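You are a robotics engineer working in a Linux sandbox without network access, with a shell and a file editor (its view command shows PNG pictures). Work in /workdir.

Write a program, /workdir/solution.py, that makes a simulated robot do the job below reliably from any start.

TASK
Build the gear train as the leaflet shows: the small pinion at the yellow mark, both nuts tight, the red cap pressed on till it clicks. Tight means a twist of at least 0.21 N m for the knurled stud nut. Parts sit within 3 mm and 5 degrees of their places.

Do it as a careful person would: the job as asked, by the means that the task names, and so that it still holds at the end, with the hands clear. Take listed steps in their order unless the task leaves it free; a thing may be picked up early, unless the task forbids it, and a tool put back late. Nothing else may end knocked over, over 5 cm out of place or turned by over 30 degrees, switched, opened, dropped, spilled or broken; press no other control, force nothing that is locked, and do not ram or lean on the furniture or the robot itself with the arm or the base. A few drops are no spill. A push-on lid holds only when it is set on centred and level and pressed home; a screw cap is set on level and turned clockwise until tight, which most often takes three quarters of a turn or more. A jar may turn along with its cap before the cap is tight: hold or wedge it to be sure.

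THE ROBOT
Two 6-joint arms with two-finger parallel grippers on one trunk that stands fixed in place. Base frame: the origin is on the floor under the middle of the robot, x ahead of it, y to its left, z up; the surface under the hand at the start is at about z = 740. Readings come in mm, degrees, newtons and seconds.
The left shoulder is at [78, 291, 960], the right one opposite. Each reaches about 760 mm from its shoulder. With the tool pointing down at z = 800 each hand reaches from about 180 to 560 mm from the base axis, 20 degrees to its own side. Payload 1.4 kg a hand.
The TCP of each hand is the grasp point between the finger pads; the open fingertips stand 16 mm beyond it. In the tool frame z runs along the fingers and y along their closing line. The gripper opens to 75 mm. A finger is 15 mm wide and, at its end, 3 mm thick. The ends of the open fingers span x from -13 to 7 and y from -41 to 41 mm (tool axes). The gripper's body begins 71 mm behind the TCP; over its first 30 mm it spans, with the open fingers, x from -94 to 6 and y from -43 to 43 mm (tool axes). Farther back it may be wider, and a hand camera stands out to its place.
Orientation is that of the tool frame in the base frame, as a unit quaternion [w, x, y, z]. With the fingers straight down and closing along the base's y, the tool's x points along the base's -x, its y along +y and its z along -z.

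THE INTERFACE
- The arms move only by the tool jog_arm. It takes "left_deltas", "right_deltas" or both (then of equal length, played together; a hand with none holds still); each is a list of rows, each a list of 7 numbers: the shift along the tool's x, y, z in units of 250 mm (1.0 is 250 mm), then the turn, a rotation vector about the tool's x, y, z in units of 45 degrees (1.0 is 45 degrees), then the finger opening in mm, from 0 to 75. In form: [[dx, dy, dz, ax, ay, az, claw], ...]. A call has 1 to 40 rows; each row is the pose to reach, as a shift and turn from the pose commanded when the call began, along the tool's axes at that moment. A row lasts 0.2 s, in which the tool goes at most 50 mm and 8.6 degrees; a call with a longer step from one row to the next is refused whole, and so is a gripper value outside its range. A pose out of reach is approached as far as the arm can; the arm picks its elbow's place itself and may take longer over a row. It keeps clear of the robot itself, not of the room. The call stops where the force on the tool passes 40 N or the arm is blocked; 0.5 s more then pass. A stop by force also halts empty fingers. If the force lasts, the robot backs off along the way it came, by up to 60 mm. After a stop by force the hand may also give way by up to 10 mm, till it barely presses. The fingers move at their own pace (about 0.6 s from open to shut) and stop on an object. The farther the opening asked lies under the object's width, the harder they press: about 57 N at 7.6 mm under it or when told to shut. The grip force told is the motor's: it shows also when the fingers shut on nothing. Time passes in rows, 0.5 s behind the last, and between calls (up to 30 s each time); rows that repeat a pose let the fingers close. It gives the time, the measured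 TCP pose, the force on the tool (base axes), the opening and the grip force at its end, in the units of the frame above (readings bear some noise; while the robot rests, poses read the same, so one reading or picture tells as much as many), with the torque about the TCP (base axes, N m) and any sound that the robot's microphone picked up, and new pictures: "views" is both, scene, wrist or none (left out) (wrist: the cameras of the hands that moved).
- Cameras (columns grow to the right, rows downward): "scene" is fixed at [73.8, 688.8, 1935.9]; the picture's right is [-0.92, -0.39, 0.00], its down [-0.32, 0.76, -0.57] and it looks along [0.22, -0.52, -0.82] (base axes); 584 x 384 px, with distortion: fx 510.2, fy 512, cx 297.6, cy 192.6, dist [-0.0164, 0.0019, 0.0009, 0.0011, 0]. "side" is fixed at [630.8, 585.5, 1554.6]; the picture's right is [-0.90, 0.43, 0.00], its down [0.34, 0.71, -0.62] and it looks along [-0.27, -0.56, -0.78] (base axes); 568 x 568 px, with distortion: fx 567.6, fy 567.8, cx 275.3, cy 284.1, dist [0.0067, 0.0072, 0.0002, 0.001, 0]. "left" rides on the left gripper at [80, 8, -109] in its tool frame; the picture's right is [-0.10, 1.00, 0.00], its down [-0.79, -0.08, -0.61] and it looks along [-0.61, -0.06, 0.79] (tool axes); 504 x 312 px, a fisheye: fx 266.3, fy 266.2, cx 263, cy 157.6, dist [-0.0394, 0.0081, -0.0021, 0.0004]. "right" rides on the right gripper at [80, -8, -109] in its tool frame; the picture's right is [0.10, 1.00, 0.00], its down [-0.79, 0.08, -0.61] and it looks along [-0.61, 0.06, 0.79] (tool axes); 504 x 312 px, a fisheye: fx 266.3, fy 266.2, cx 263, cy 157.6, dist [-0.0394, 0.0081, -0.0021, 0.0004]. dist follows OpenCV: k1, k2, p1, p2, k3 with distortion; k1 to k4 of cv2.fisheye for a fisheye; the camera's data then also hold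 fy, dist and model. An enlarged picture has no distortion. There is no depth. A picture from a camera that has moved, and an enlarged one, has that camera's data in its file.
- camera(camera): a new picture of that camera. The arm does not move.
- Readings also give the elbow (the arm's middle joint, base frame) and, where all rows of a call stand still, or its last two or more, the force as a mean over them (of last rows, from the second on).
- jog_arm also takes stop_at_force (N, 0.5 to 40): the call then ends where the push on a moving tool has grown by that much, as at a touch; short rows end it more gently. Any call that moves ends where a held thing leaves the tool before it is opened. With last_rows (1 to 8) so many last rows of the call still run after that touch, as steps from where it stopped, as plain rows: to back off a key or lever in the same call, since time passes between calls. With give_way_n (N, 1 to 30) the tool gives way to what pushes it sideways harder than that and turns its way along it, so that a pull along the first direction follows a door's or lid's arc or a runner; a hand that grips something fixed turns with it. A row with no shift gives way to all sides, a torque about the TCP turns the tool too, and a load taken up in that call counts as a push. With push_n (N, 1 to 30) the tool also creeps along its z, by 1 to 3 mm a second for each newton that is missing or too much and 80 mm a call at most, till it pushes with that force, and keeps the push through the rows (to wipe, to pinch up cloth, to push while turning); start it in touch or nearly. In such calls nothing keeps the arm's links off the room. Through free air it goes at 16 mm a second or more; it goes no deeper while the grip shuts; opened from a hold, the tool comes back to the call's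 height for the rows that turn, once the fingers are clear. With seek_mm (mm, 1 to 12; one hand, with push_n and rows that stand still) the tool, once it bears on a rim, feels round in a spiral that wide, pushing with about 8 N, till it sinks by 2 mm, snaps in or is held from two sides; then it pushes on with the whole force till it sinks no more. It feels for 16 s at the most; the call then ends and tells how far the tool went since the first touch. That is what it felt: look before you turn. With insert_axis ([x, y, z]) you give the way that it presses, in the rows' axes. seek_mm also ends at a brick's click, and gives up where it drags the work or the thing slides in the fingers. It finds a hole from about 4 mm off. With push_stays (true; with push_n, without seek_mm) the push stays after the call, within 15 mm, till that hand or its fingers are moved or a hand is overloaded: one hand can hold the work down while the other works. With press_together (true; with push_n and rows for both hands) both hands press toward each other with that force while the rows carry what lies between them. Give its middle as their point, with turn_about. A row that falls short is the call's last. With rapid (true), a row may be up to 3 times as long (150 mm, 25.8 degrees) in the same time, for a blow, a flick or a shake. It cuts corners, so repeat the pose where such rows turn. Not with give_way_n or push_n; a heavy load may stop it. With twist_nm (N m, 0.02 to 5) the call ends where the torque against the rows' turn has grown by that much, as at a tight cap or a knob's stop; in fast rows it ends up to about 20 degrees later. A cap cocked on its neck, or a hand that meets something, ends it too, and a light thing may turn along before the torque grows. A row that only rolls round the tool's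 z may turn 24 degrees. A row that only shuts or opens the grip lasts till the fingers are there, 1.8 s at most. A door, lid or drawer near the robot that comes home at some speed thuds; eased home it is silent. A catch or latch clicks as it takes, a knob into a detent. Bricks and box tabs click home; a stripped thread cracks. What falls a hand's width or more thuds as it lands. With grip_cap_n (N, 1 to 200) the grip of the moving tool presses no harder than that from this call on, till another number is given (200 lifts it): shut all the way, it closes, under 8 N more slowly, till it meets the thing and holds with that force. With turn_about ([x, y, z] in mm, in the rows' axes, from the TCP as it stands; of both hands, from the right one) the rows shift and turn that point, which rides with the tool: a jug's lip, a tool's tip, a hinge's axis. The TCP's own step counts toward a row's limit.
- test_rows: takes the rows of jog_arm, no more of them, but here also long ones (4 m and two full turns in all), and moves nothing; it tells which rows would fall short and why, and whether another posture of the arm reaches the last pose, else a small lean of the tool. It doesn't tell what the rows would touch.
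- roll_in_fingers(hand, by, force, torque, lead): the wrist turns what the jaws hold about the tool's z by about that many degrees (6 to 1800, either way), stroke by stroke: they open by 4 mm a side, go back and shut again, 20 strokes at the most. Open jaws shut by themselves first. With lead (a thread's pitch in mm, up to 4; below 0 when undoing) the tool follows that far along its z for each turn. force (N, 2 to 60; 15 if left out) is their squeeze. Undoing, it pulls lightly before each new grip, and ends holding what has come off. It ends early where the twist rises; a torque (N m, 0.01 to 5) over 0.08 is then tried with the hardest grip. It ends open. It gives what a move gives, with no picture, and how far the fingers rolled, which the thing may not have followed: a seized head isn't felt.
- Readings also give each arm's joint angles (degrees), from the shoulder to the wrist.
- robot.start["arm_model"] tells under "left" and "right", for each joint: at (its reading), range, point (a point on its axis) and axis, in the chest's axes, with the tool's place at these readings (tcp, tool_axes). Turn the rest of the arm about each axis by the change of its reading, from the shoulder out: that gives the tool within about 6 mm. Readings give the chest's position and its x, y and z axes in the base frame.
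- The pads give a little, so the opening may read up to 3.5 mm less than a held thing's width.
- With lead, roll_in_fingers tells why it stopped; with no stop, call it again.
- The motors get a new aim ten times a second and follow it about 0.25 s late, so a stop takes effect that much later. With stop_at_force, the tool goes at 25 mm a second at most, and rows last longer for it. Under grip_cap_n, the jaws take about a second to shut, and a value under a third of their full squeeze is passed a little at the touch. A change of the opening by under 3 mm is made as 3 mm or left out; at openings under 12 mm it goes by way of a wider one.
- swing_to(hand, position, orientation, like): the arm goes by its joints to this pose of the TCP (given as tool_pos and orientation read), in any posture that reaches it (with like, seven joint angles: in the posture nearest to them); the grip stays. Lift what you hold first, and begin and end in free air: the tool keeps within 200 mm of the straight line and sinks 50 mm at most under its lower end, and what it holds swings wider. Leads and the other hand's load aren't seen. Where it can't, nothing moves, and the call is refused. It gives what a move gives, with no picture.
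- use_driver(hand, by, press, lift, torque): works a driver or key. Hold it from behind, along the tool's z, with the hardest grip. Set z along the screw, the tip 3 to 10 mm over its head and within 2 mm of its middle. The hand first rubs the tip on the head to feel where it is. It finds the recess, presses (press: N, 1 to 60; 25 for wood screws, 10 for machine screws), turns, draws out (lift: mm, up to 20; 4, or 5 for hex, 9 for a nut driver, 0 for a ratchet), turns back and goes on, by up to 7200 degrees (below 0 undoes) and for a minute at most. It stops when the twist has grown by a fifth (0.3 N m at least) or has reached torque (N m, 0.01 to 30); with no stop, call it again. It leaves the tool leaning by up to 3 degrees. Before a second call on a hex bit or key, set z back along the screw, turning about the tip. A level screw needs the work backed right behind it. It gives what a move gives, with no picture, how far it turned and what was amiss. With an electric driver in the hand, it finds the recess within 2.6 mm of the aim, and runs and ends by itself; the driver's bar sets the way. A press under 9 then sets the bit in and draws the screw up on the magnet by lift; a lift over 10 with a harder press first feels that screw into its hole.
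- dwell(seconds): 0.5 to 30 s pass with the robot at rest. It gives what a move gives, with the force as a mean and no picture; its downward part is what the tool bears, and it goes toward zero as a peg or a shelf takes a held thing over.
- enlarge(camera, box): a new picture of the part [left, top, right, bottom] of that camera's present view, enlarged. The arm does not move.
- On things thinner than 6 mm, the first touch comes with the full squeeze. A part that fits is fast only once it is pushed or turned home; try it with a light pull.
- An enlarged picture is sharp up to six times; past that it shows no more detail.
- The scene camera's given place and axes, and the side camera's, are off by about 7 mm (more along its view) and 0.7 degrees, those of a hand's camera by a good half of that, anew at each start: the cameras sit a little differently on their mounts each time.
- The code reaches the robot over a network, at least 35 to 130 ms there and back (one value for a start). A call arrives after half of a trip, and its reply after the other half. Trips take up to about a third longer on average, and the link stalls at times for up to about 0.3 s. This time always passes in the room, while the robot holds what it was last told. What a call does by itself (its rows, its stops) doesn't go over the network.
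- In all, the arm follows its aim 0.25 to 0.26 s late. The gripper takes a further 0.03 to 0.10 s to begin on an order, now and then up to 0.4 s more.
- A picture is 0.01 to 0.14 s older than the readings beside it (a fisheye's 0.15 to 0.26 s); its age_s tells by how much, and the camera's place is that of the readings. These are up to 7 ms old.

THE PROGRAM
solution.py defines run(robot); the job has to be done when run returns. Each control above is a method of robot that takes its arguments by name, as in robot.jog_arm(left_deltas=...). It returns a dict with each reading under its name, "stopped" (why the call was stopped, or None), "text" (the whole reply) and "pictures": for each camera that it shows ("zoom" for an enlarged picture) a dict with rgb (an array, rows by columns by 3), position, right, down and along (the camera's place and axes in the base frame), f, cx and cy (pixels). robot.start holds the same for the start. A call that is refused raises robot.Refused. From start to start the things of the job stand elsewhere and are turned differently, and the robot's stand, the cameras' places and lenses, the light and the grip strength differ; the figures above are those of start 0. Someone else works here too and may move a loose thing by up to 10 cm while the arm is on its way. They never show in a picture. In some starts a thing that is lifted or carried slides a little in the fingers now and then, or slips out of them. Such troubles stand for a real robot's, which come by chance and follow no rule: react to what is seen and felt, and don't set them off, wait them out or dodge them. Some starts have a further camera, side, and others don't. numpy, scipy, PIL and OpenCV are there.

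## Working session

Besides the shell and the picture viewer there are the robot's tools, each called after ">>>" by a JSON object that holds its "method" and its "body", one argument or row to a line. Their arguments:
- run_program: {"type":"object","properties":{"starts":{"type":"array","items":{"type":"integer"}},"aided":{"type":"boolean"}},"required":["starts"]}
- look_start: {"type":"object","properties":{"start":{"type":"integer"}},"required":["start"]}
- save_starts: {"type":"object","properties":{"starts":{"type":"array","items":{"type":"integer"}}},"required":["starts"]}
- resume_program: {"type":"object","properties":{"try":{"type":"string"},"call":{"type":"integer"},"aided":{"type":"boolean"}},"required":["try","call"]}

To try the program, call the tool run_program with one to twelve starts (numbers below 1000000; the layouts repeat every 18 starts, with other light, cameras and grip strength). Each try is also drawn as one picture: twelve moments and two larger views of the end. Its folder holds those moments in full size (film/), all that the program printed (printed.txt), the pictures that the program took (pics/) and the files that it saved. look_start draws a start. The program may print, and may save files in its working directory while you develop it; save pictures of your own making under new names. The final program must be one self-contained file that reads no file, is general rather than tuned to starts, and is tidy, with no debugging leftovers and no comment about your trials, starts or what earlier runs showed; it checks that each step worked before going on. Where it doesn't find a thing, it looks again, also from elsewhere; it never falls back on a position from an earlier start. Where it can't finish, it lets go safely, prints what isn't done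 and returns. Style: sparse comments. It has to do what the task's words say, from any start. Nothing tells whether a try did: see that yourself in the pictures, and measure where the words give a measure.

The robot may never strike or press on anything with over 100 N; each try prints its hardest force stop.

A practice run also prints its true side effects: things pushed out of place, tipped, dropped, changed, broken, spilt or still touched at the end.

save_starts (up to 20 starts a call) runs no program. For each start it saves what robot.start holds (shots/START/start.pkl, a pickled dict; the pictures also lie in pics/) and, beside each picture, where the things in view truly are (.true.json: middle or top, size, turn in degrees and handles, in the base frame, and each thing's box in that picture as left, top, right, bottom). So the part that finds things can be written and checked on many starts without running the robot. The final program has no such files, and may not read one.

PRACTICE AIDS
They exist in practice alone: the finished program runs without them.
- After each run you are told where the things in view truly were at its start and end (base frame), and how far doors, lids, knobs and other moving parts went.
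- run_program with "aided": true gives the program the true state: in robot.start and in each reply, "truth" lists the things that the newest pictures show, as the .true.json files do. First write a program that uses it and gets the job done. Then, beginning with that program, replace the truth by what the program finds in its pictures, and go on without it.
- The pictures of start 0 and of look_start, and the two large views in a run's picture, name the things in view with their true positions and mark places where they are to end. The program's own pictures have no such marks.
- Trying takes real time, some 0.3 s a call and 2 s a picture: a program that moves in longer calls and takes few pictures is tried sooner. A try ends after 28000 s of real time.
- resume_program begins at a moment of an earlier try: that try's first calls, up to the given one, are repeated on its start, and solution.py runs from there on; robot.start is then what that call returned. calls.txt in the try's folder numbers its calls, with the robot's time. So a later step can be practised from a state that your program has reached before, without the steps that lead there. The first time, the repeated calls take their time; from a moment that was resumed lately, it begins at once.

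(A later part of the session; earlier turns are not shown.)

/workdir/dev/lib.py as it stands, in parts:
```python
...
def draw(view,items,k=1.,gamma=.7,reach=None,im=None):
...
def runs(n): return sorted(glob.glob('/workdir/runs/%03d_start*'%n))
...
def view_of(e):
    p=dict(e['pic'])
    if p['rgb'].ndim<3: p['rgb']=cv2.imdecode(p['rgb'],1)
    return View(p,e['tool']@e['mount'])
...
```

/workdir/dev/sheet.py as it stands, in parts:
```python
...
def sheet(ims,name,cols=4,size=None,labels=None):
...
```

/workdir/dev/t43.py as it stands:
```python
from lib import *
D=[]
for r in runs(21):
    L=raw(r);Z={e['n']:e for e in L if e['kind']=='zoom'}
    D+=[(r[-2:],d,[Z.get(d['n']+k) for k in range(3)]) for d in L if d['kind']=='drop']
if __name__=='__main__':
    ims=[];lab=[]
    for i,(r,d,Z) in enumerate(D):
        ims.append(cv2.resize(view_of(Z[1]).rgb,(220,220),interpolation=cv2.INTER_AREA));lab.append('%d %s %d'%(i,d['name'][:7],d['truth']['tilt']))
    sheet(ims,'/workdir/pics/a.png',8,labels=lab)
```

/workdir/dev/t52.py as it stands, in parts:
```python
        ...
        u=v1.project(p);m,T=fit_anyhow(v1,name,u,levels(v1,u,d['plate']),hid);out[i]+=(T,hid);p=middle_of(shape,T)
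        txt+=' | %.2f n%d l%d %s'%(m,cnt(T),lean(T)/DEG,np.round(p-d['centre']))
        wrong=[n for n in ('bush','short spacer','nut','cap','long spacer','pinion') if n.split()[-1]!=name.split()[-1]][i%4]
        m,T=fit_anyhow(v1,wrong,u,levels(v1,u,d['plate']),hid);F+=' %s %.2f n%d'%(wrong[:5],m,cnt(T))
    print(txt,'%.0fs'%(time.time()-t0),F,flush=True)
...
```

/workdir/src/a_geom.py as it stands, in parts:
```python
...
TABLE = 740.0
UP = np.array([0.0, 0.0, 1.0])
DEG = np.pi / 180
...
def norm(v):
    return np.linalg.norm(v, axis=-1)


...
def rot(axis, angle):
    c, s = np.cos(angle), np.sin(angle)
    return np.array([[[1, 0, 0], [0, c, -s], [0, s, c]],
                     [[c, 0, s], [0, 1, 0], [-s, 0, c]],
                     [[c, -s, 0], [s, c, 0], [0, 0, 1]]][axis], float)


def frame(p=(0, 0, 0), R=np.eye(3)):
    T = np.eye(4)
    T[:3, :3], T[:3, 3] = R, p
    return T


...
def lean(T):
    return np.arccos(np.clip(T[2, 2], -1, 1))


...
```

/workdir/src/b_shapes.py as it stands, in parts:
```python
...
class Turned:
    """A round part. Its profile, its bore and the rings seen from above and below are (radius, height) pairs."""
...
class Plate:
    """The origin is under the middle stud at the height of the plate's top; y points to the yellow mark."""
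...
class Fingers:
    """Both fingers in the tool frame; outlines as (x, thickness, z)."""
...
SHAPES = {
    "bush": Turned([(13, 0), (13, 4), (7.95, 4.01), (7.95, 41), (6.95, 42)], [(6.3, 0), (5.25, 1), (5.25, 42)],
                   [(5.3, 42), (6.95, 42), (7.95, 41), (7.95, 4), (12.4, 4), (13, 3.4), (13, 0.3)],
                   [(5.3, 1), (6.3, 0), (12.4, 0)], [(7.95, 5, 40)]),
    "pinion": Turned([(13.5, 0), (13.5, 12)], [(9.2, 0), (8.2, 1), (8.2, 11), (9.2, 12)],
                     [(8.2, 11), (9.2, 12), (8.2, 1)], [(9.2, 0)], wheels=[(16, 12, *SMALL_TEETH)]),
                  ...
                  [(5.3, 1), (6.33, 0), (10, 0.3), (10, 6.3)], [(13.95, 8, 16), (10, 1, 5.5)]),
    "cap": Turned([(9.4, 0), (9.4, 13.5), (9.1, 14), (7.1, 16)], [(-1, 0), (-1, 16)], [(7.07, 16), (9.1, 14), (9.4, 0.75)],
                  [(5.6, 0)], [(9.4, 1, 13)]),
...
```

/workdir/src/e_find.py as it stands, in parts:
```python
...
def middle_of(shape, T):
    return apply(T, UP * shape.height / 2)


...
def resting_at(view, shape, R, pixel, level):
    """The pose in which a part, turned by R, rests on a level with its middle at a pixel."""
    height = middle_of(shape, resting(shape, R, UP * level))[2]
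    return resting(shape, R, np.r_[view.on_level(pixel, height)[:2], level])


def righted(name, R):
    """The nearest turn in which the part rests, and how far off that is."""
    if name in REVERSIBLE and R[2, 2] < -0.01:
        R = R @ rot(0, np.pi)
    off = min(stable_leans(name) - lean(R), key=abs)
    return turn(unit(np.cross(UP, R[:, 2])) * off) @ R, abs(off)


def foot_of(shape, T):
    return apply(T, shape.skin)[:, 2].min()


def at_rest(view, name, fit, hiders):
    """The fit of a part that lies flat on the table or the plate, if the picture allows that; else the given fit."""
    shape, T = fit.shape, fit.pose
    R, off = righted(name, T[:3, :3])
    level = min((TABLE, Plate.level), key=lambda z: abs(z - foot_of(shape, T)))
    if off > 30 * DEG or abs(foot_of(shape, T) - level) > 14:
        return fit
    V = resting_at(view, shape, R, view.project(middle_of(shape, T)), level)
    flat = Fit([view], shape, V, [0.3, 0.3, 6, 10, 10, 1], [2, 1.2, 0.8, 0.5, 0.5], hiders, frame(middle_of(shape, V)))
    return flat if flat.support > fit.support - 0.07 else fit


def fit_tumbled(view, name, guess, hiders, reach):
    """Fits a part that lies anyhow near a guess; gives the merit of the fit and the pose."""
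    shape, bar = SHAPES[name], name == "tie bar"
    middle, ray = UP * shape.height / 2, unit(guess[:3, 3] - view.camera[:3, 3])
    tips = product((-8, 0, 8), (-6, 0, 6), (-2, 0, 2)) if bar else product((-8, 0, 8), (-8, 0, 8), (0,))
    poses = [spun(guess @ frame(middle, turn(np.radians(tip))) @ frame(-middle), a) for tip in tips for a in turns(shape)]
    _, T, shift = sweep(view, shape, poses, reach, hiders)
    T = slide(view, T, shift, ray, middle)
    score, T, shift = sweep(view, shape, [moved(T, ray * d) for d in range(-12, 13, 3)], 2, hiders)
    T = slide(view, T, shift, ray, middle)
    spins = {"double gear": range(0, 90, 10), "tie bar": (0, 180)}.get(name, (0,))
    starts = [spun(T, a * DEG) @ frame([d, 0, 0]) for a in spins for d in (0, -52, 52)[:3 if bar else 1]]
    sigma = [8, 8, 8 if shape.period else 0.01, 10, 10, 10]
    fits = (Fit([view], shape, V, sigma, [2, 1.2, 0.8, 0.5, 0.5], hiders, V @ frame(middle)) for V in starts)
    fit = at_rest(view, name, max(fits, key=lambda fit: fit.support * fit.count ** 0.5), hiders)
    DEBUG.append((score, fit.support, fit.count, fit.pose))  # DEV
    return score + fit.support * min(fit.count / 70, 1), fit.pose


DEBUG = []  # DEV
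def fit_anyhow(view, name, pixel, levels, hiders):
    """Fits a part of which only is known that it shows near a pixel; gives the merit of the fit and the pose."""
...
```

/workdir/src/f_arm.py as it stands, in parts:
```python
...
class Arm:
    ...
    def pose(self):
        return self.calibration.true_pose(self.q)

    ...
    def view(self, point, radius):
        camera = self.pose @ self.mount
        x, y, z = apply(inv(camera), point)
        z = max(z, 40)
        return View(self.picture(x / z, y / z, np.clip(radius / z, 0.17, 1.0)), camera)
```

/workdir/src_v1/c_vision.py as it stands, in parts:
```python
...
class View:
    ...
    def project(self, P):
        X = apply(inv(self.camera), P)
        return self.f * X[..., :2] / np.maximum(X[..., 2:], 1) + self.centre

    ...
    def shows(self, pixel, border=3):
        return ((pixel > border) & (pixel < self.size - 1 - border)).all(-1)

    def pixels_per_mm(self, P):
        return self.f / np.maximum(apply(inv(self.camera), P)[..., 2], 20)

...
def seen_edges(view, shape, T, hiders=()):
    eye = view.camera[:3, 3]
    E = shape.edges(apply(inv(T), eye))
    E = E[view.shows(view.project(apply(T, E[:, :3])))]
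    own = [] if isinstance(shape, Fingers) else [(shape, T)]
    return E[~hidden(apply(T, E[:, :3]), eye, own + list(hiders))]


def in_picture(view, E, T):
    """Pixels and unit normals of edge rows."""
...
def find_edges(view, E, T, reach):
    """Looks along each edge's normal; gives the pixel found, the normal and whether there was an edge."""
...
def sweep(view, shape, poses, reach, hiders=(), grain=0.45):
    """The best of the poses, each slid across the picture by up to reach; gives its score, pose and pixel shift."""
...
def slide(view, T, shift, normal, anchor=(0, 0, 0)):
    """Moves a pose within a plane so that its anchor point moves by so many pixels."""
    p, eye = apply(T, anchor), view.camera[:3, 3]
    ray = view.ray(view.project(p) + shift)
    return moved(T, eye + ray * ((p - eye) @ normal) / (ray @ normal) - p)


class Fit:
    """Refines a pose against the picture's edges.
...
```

View /workdir/pics/a.png

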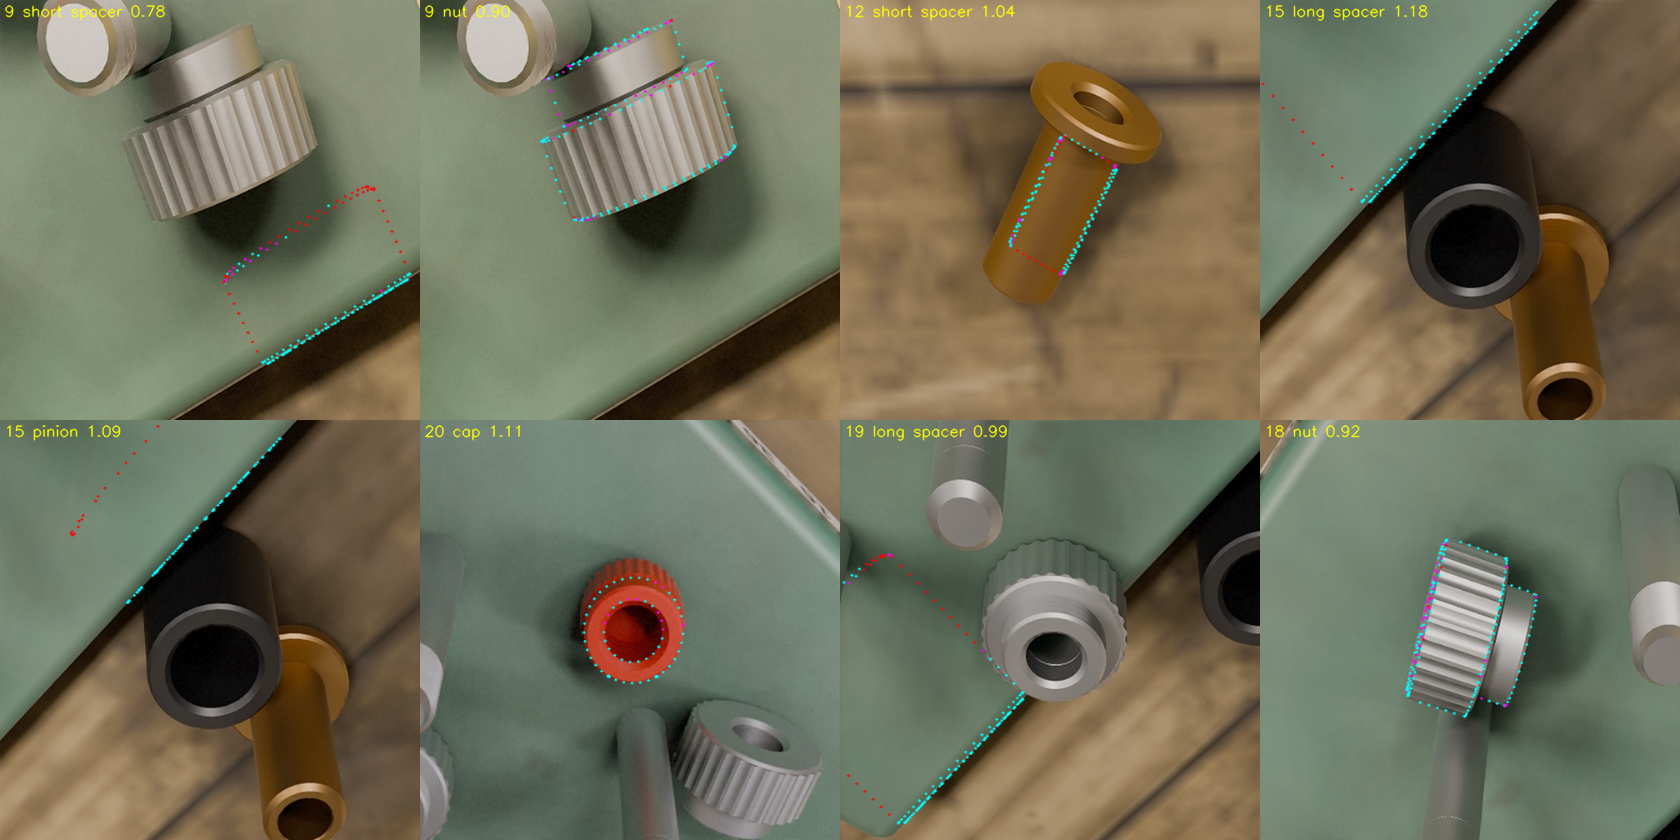

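```bash
cd /workdir && python - <<'E'
p='src/e_find.py';s=open(p).read()
old=s[s.index('def at_rest('):s.index('def fit_tumbled(')]
new='''def borne_out(view, shape, T, hiders):
    """The share of a part's edges, by their length in the picture, that the picture shows."""
    E = seen_edges(view, shape, T, hiders)
    if len(E) < 40 or not view.shows(view.project(middle_of(shape, T))):
        return 0.0
    u, scale = in_picture(view, E, T)[0], view.pixels_per_mm(T[:3, 3])
    pixel, _, good = find_edges(view, E, T, 0.5)
    weight = 1 / (norm(u[:, None] - u) < 1.2 * scale).sum(1)
    return weight @ (good & (norm(pixel - u) < max(0.9, 0.25 * scale))) / (weight.sum() + 2)


def at_rest(view, name, T, hiders):
    """The pose, if there is one near T, in which the part lies flat on the table or the plate."""
    shape, (R, off) = SHAPES[name], righted(name, T[:3, :3])
    level = min((TABLE, Plate.level), key=lambda z: abs(z - foot_of(shape, T)))
    if off > 30 * DEG or abs(foot_of(shape, T) - level) > 14:
        return []
    V = resting_at(view, shape, R, view.project(middle_of(shape, T)), level)
    return [Fit([view], shape, V, [0.3, 0.3, 6, 10, 10, 1], [2, 1.2, 0.8, 0.5, 0.5], hiders, frame(middle_of(shape, V))).pose]


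'''
s=s.replace(old,new)
old=s[s.index('    fit = at_rest(view, name, max(fits'):s.index('DEBUG = []')]
new='''    T = max(fits, key=lambda fit: fit.support * fit.count ** 0.5).pose
    options = [(T, -0.08)] + [(V, 0.0) for V in at_rest(view, name, T, hiders)]
    DEBUG.extend((score, borne_out(view, shape, V, hiders), 0, V) for V, _ in options)  # DEV
    return max(((score + borne_out(view, shape, V, hiders) + doubt, V) for V, doubt in options), key=lambda f: f[0])


'''
s=s.replace(old,new);open(p,'w').write(s)
E
cat > dev/t55.py <<'E'
from t51 import *
ims=[]
for i in (20,10):
  r,d,Z=D[i]
  for z in Z[1:]:
    v=view_of(z);sh=SHAPES['cap'];u=v.project(d['centre'])
    if i==20: T=resting_at(v,sh,rot(1,np.pi),u,762);sc,T,shift=sweep(v,sh,[T],8);T=slide(v,T,shift,UP,UP*8);T=at_rest(v,'cap',T,[])[0]
    else: T=fit_anyhow(v,'cap',u,[TABLE],[])[1]
    u=v.project(middle_of(sh,T)).astype(int);h=int(15*v.pixels_per_mm(T[:3,3]));k=420/2/h
    im=draw(v,[(sh,T,[])],k);a=(u*k).astype(int);ims.append(im[a[1]-210:a[1]+210,a[0]-210:a[0]+210]);print(borne_out(v,sh,T,[]))
sheet(ims,'/workdir/pics/a.png',4)
E
python dev/t55.py
```

```text
0.7058158614402916
0.5736072061508124
0.7202044659671779
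0.8369614419159704
```

View /workdir/pics/a.png

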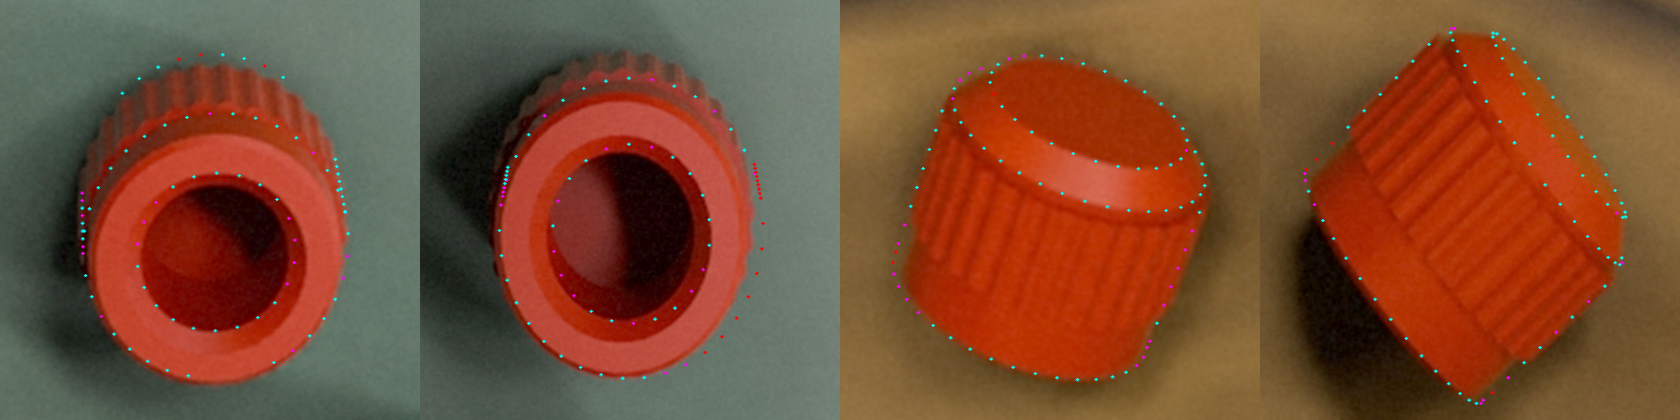

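```bash
cd /workdir && python - <<'E'
p='src/b_shapes.py';s=open(p).read()
old=s[s.index('    "cap": Turned('):s.index('}\nKNURLED')]
new='''    "cap": Turned([(9.4, 0), (9.4, 13.5), (9.1, 14), (7.1, 16)], [(6.3, 0), (5.1, 1), (5.1, 12), (-1, 12.01)],
                  [(7.07, 16), (9.1, 14), (9.4, 0.75)], [(5.1, 1), (6.3, 0), (8.2, 0)], [(9.4, 1, 13)]),
'''
s=s.replace(old,new);open(p,'w').write(s)
E
python dev/t55.py; sed -i 's/ n%d l%d/ l%d/; s/m,cnt(T),lean/m,lean/; s/ %s %.2f n%d/ %s %.2f/; s/,m,cnt(T))/,m)/' dev/t52.py
export OMP_NUM_THREADS=1 OPENBLAS_NUM_THREADS=1; (python dev/t52.py 0 > /tmp/o0 2>&1 & python dev/t52.py 1 > /tmp/o1 2>&1; wait); sort -n /tmp/o0 /tmp/o1 | sed 's/\. / /g; s/  */ /g'
```

```text
0.5714182692307693
0.5857250470809793
0.7202044659671779
0.8369614419159704
0 bush 98 | 1.09 l97 [-0 2 -1.] | 1.10 l97 [ 1 3 -0.] 4s short 0.62 short 0.66
1 bush 0 | -1.00 l0 [-0 0 0.] | 0.87 l0 [1 0 0.] 2s nut -1.00 nut 0.61
2 pinion 0 | 1.17 l0 [ 1 -0 0.] | 1.14 l0 [ 0 -0 0.] 6s nut 0.53 nut 0.49
3 short spacer 180 | 1.21 l0 [-0 0 0.] | 1.21 l0 [-0 0 0.] 4s pinio 0.77 pinio 0.73
4 long spacer 90 | 0.84 l32 [-1 -6 -3.] | -1.00 l0 [-1 -4 -0.] 2s bush 0.60 bush -1.00
5 double gear 0 | 0.72 l6 [ 2 1 -1.] | 1.24 l0 [1 1 1.] 6s short 0.52 short 0.56
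6 brass gear 0 | 1.15 l0 [ 1 -2 -1.] | 1.21 l0 [ 1 -2 -1.] 5s nut 0.63 nut 0.71
7 tie bar 28 | 0.62 l0 [ -1 6 -20.] | 1.11 l27 [-0 1 -1.] 16s cap 0.55 cap 0.45
8 nut 180 | 0.95 l179 [-0 1 -0.] | 0.93 l179 [ 0 2 -0.] 4s bush 0.64 bush 0.50
9 nut 90 | 0.75 l89 [-0 -0 0.] | 0.75 l89 [-1 -0 5.] 4s short 0.89 short 0.65
10 cap 90 | 0.91 l90 [-2 -3 0.] | 0.96 l90 [-0 -4 0.] 3s nut 0.56 nut 0.66
11 bush 100 | 0.84 l99 [ 4 -6 -5.] | 0.94 l99 [2 1 1.] 6s long 0.53 long 0.35
12 bush 98 | 1.08 l97 [-3 1 0.] | 1.04 l97 [-3 2 0.] 4s short 0.83 short 0.51
13 pinion 0 | 1.20 l0 [ 0 -2 0.] | 1.20 l0 [-0 -1 -0.] 4s short 0.64 short 0.44
14 short spacer 180 | 1.16 l0 [-1 2 1.] | 1.23 l0 [-1 2 1.] 3s cap 0.70 cap 0.74
15 long spacer 0 | 1.14 l0 [0 0 0.] | 1.06 l0 [1 0 1.] 6s pinio 0.78 pinio 0.95
16 double gear 0 | 0.45 l0 [-4 -1 1.] | 1.20 l0 [-2 -2 1.] 7s bush 0.48 bush 0.54
17 brass gear 0 | 1.11 l0 [0 1 0.] | 1.24 l0 [0 1 0.] 7s short 0.53 short 0.60
18 nut 90 | 0.97 l90 [ 0 -0 0.] | 0.94 l89 [-1 0 0.] 5s cap 0.81 cap 0.71
19 nut 180 | 0.96 l175 [ 1 -1 -2.] | 0.88 l179 [2 1 0.] 6s long 0.54 long 0.46
20 cap 180 | 0.97 l0 [-1 -0 -0.] | 0.99 l177 [-1 -1 5.] 6s bush 0.59 bush 0.63
21 bush 0 | 1.13 l0 [1 1 0.] | 1.11 l0 [1 0 0.] 4s nut 0.59 nut 0.66
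22 bush 0 | 1.17 l0 [2 1 1.] | 1.19 l0 [2 1 0.] 3s cap 0.95 cap 0.94
23 bush 98 | 1.09 l97 [1 2 1.] | 1.11 l97 [1 2 1.] 4s long 0.55 long 0.50
24 pinion 180 | 1.20 l0 [-0 0 -1.] | 1.24 l0 [-0 2 -1.] 6s bush 0.60 bush 0.54
25 short spacer 0 | 1.22 l0 [-1 0 1.] | 1.20 l0 [-0 0 1.] 4s nut 0.61 nut 0.68
26 long spacer 90 | 1.09 l89 [ 1 -0 -1.] | 1.07 l90 [ 1 -0 -0.] 3s cap 0.63 cap 0.70
27 brass gear 0 | 1.15 l0 [ 1 2 -1.] | 1.28 l0 [ 1 2 -1.] 7s cap 0.61 cap 0.72
28 tie bar 21 | 0.71 l8 [-1 1 -7.] | 1.11 l20 [-0 -1 -1.] 11s bush 0.38 bush 0.38
29 nut 180 | 1.01 l179 [-0 0 -0.] | 1.06 l179 [ 0 -0 -0.] 6s short 0.57 short 0.62
30 nut 180 | 1.02 l179 [-0 0 -0.] | 1.05 l179 [ 0 -0 -2.] 5s cap 0.77 cap 0.78
31 bush 98 | 1.03 l97 [ 4 2 -0.] | 1.03 l97 [ 4 2 -1.] 4s long 0.50 long 0.50
32 bush 0 | 1.20 l0 [2 0 0.] | 1.15 l0 [ 2 -0 0.] 4s short 0.62 short 0.56
33 bush 98 | 1.15 l97 [ 4 6 -1.] | 1.09 l97 [ 5 5 -1.] 4s nut 0.50 nut 0.43
34 pinion 0 | 1.20 l0 [ 3 2 -0.] | 1.19 l0 [ 3 2 -0.] 3s nut 0.42 nut 0.46
35 short spacer 90 | 1.15 l90 [-1 0 -0.] | 1.10 l89 [-1 0 -1.] 5s pinio 0.67 pinio 0.39
36 long spacer 90 | 1.06 l89 [ 4 4 -1.] | 1.08 l90 [ 3 3 -1.] 5s bush 0.41 bush 0.49
37 brass gear 16 | 1.02 l15 [-0 0 -0.] | 1.06 l15 [ 0 -0 -1.] 8s short 0.46 short 0.57
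```

```bash
cd /workdir && cat > dev/t56.py <<'E'
from t51 import *
U=[(e,f) for r in runs(20)+runs(22) for e in raw(r) if e['kind']=='zoom' for f in e['fits'] if f[0]=='cap' and f[2]['what'] in('loose','held')]
U=[(view_of(e),f[1],[(Fingers(e['opening']),e['tool'])],f[2]['what']) for e,f in U]
def cap(rb,rk,zk,rf,rc,ri,rt=9.1,rtop=7.07):
    return Turned([(rf,0),(rb,rb-rf),(rb,zk),(rk,zk+.01),(rk,13.5),(rt,14),(rtop,16)],[(rc,0),(ri,1),(ri,12),(-1,12.01)],[(rtop,16),(rt,14),(rb,rb-rf+.1)],[(ri,1),(rc,0),(rf,0)],[(rk,zk+.5,13)])
old=SHAPES['cap']
for nm,sh in [('old',old)]+[(a,cap(*a)) for a in [(8.8,9.4,4,8.2,6.3,5.1),(9,9.4,4,8.4,6.3,5.2),(9,9.4,4,8.4,6.5,5.3),(9.1,9.4,4,8.5,6.4,5.3),(8.7,9.2,4,8.2,6.2,5.1)]]:
    SHAPES['cap']=sh;s={'loose':[],'held':[]};dz=[]
    for v,T,h,w in U:
        f=Fit([v],sh,T,[.7,.7,.01,4,4,2.5],[1.2,.8,.5,.5],h);s[w].append(f.support);dz.append(f.pose[2,3]-T[2,3])
    o=[]
    for i in (20,10):
      r,d,Z=D[i]
      for z in Z[1:]:
        v=view_of(z);u=v.project(d['centre']);m,T=fit_anyhow(v,'cap',u,[762 if i==20 else 740],[]);o.append('%.2f l%d'%(m,lean(T)/DEG))
    print(nm,'%.2f %.2f dz %.2f'%(np.mean(s['loose']),np.mean(s['held']),np.mean(dz)),o)
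E
python dev/t56.py
```

```text
old 0.81 0.96 dz -0.21 ['0.99 l0', '1.02 l176', '0.93 l90', '1.02 l90']
(8.8, 9.4, 4, 8.2, 6.3, 5.1) 0.74 0.78 dz 0.15 ['0.95 l173', '1.16 l172', '1.04 l90', '0.99 l90']
(9, 9.4, 4, 8.4, 6.3, 5.2) 0.83 0.98 dz 0.46 ['1.18 l179', '1.25 l179', '1.00 l90', '0.99 l90']
(9, 9.4, 4, 8.4, 6.5, 5.3) 0.83 0.98 dz 0.46 ['1.15 l179', '1.25 l179', '1.00 l90', '0.99 l90']
(9.1, 9.4, 4, 8.5, 6.4, 5.3) 0.83 0.98 dz 0.28 ['1.14 l179', '1.25 l179', '1.00 l90', '0.96 l90']
(8.7, 9.2, 4, 8.2, 6.2, 5.1) 0.72 0.76 dz 0.02 ['0.92 l179', '1.14 l175', '0.92 l90', '1.01 l90']
```

```bash
cd /workdir && grep -h "SEATED cap" runs/02[02]*/trace.txt | cut -c1-110; python - <<'E'
p='src/b_shapes.py';s=open(p).read()
old=s[s.index('    "cap": Turned('):s.index('}\nKNURLED')]
new='''    "cap": Turned([(8.5, 0), (9.05, 0.6), (9.05, 4), (9.4, 4.01), (9.4, 13.5), (9.1, 14), (7.1, 16)],
                  [(6.35, 0), (5.25, 1), (5.25, 12), (-1, 12.01)], [(7.07, 16), (9.1, 14), (9.05, 0.7)],
                  [(5.25, 1), (6.35, 0), (8.45, 0)], [(9.4, 4.5, 13)]),
'''
s=s.replace(old,new);open(p,'w').write(s)
E
```

```text
 1274 c596 p135 SEATED cap 0.26 0.87 [-0.05  0.12  0.03] [0.14 0.9 ] -0.00 [-0.59  1.19 -0.48]
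 1298 c611 p142 SEATED cap 0.26 0.88 [-0.04  0.08  0.33] [0.34 0.71] -0.01 [-0.66  1.12 -0.47]
 1255 c596 p148 SEATED cap 0.27 0.86 [-0.01  0.11  1.23] [0.53 0.3 ] -0.00 [-0.59  1.29 -0.53]
 1300 c585 p138 SEATED cap 0.26 0.88 [-0.    0.1   1.15] [-0.13  0.67] -0.00 [-0.56  0.99 -0.02]
 1354 c604 p134 SEATED cap 0.27 0.87 [0.01 0.04 0.39] [0.34 0.9 ] -0.00 [-0.64  1.11 -0.25]
 1344 c595 p136 SEATED cap 0.25 0.93 [-0.02  0.14  1.7 ] [0.54 0.69] -0.01 [-0.75  1.21 -0.38]
 1283 c573 p127 SEATED cap 0.25 0.91 [-0.06  0.16  0.33] [0.12 0.79] -0.00 [-0.57  1.28 -0.5 ]
 1346 c610 p141 SEATED cap 0.25 0.91 [0.03 0.14 0.2 ] [0.52 0.63] -0.01 [-0.63  1.19 -0.5 ]
 1340 c586 p132 SEATED cap 0.26 0.83 [-0.08  0.18  0.04] [0.13 0.75] -0.00 [-0.43  0.97 -0.27]
 1318 c573 p120 SEATED cap 0.25 0.86 [-0.09  0.15  0.33] [0.29 0.63] -0.01 [-0.56  1.12 -0.36]
 1467 c635 p150 SEATED cap 0.25 0.87 [0.01 0.08 0.23] [0.56 0.5 ] -0.00 [-0.28  0.82 -0.01]
```

```bash
cd /workdir && python - <<'E'
import glob,re,collections,numpy as np
R=collections.defaultdict(list)
for f in glob.glob('runs/02[02]*/trace.txt'):
    for l in open(f):
        m=re.search(r'SEATED ([a-z ]+) ([\d.-]+) ([\d.]+) \[(.*?)\]',l)
        if m and float(m[3])>.6: R[m[1]].append(float(m[4].split()[2]))
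for k,v in R.items(): print(k,np.round(sorted(v),1))
E
```

```text
bush [-0.7 -0.6 -0.4 -0.4 -0.3 -0.3 -0.3 -0.3 -0.3 -0.2 -0.2 -0.2 -0.2 -0.2
 -0.2 -0.2 -0.1 -0.1 -0.1 -0.1 -0.  -0.   0.   0.   0.   0.1  0.1  0.1
  0.1  0.2  0.2  0.2  0.2  0.2  0.4  0.5  0.5  0.8  0.9  1.2]
pinion [-0.2 -0.   0.2  0.2  0.3  0.3  0.3  0.3  0.3  0.4  0.5  0.7]
short spacer [-0.5 -0.2 -0.1  0.   0.1  0.1  0.2  0.2  0.2  0.3  1.3]
double gear [-0.2 -0.1  0.   0.   0.   0.   0.1  0.2  0.2  0.2  0.3]
long spacer [-0.3 -0.2 -0.2 -0.2 -0.1 -0.  -0.   0.   0.   0.1  0.1]
brass gear [-0.9 -0.5 -0.3 -0.2 -0.2 -0.2  0.1  0.2  0.3  0.3  0.5]
tie bar [-0.6 -0.6 -0.5 -0.5 -0.3 -0.2 -0.2 -0.2 -0.1  0.2  0.5]
nut [-0.3 -0.2 -0.1 -0.1 -0.1 -0.1 -0.1 -0.   0.   0.1  0.1  0.1  0.1  0.1
  0.2  0.3  0.3  0.5  0.6  0.7  0.8  1.2  3.7  8.   8.4]
cap [0.  0.  0.2 0.2 0.3 0.3 0.3 0.4 1.2 1.2 1.7]
```

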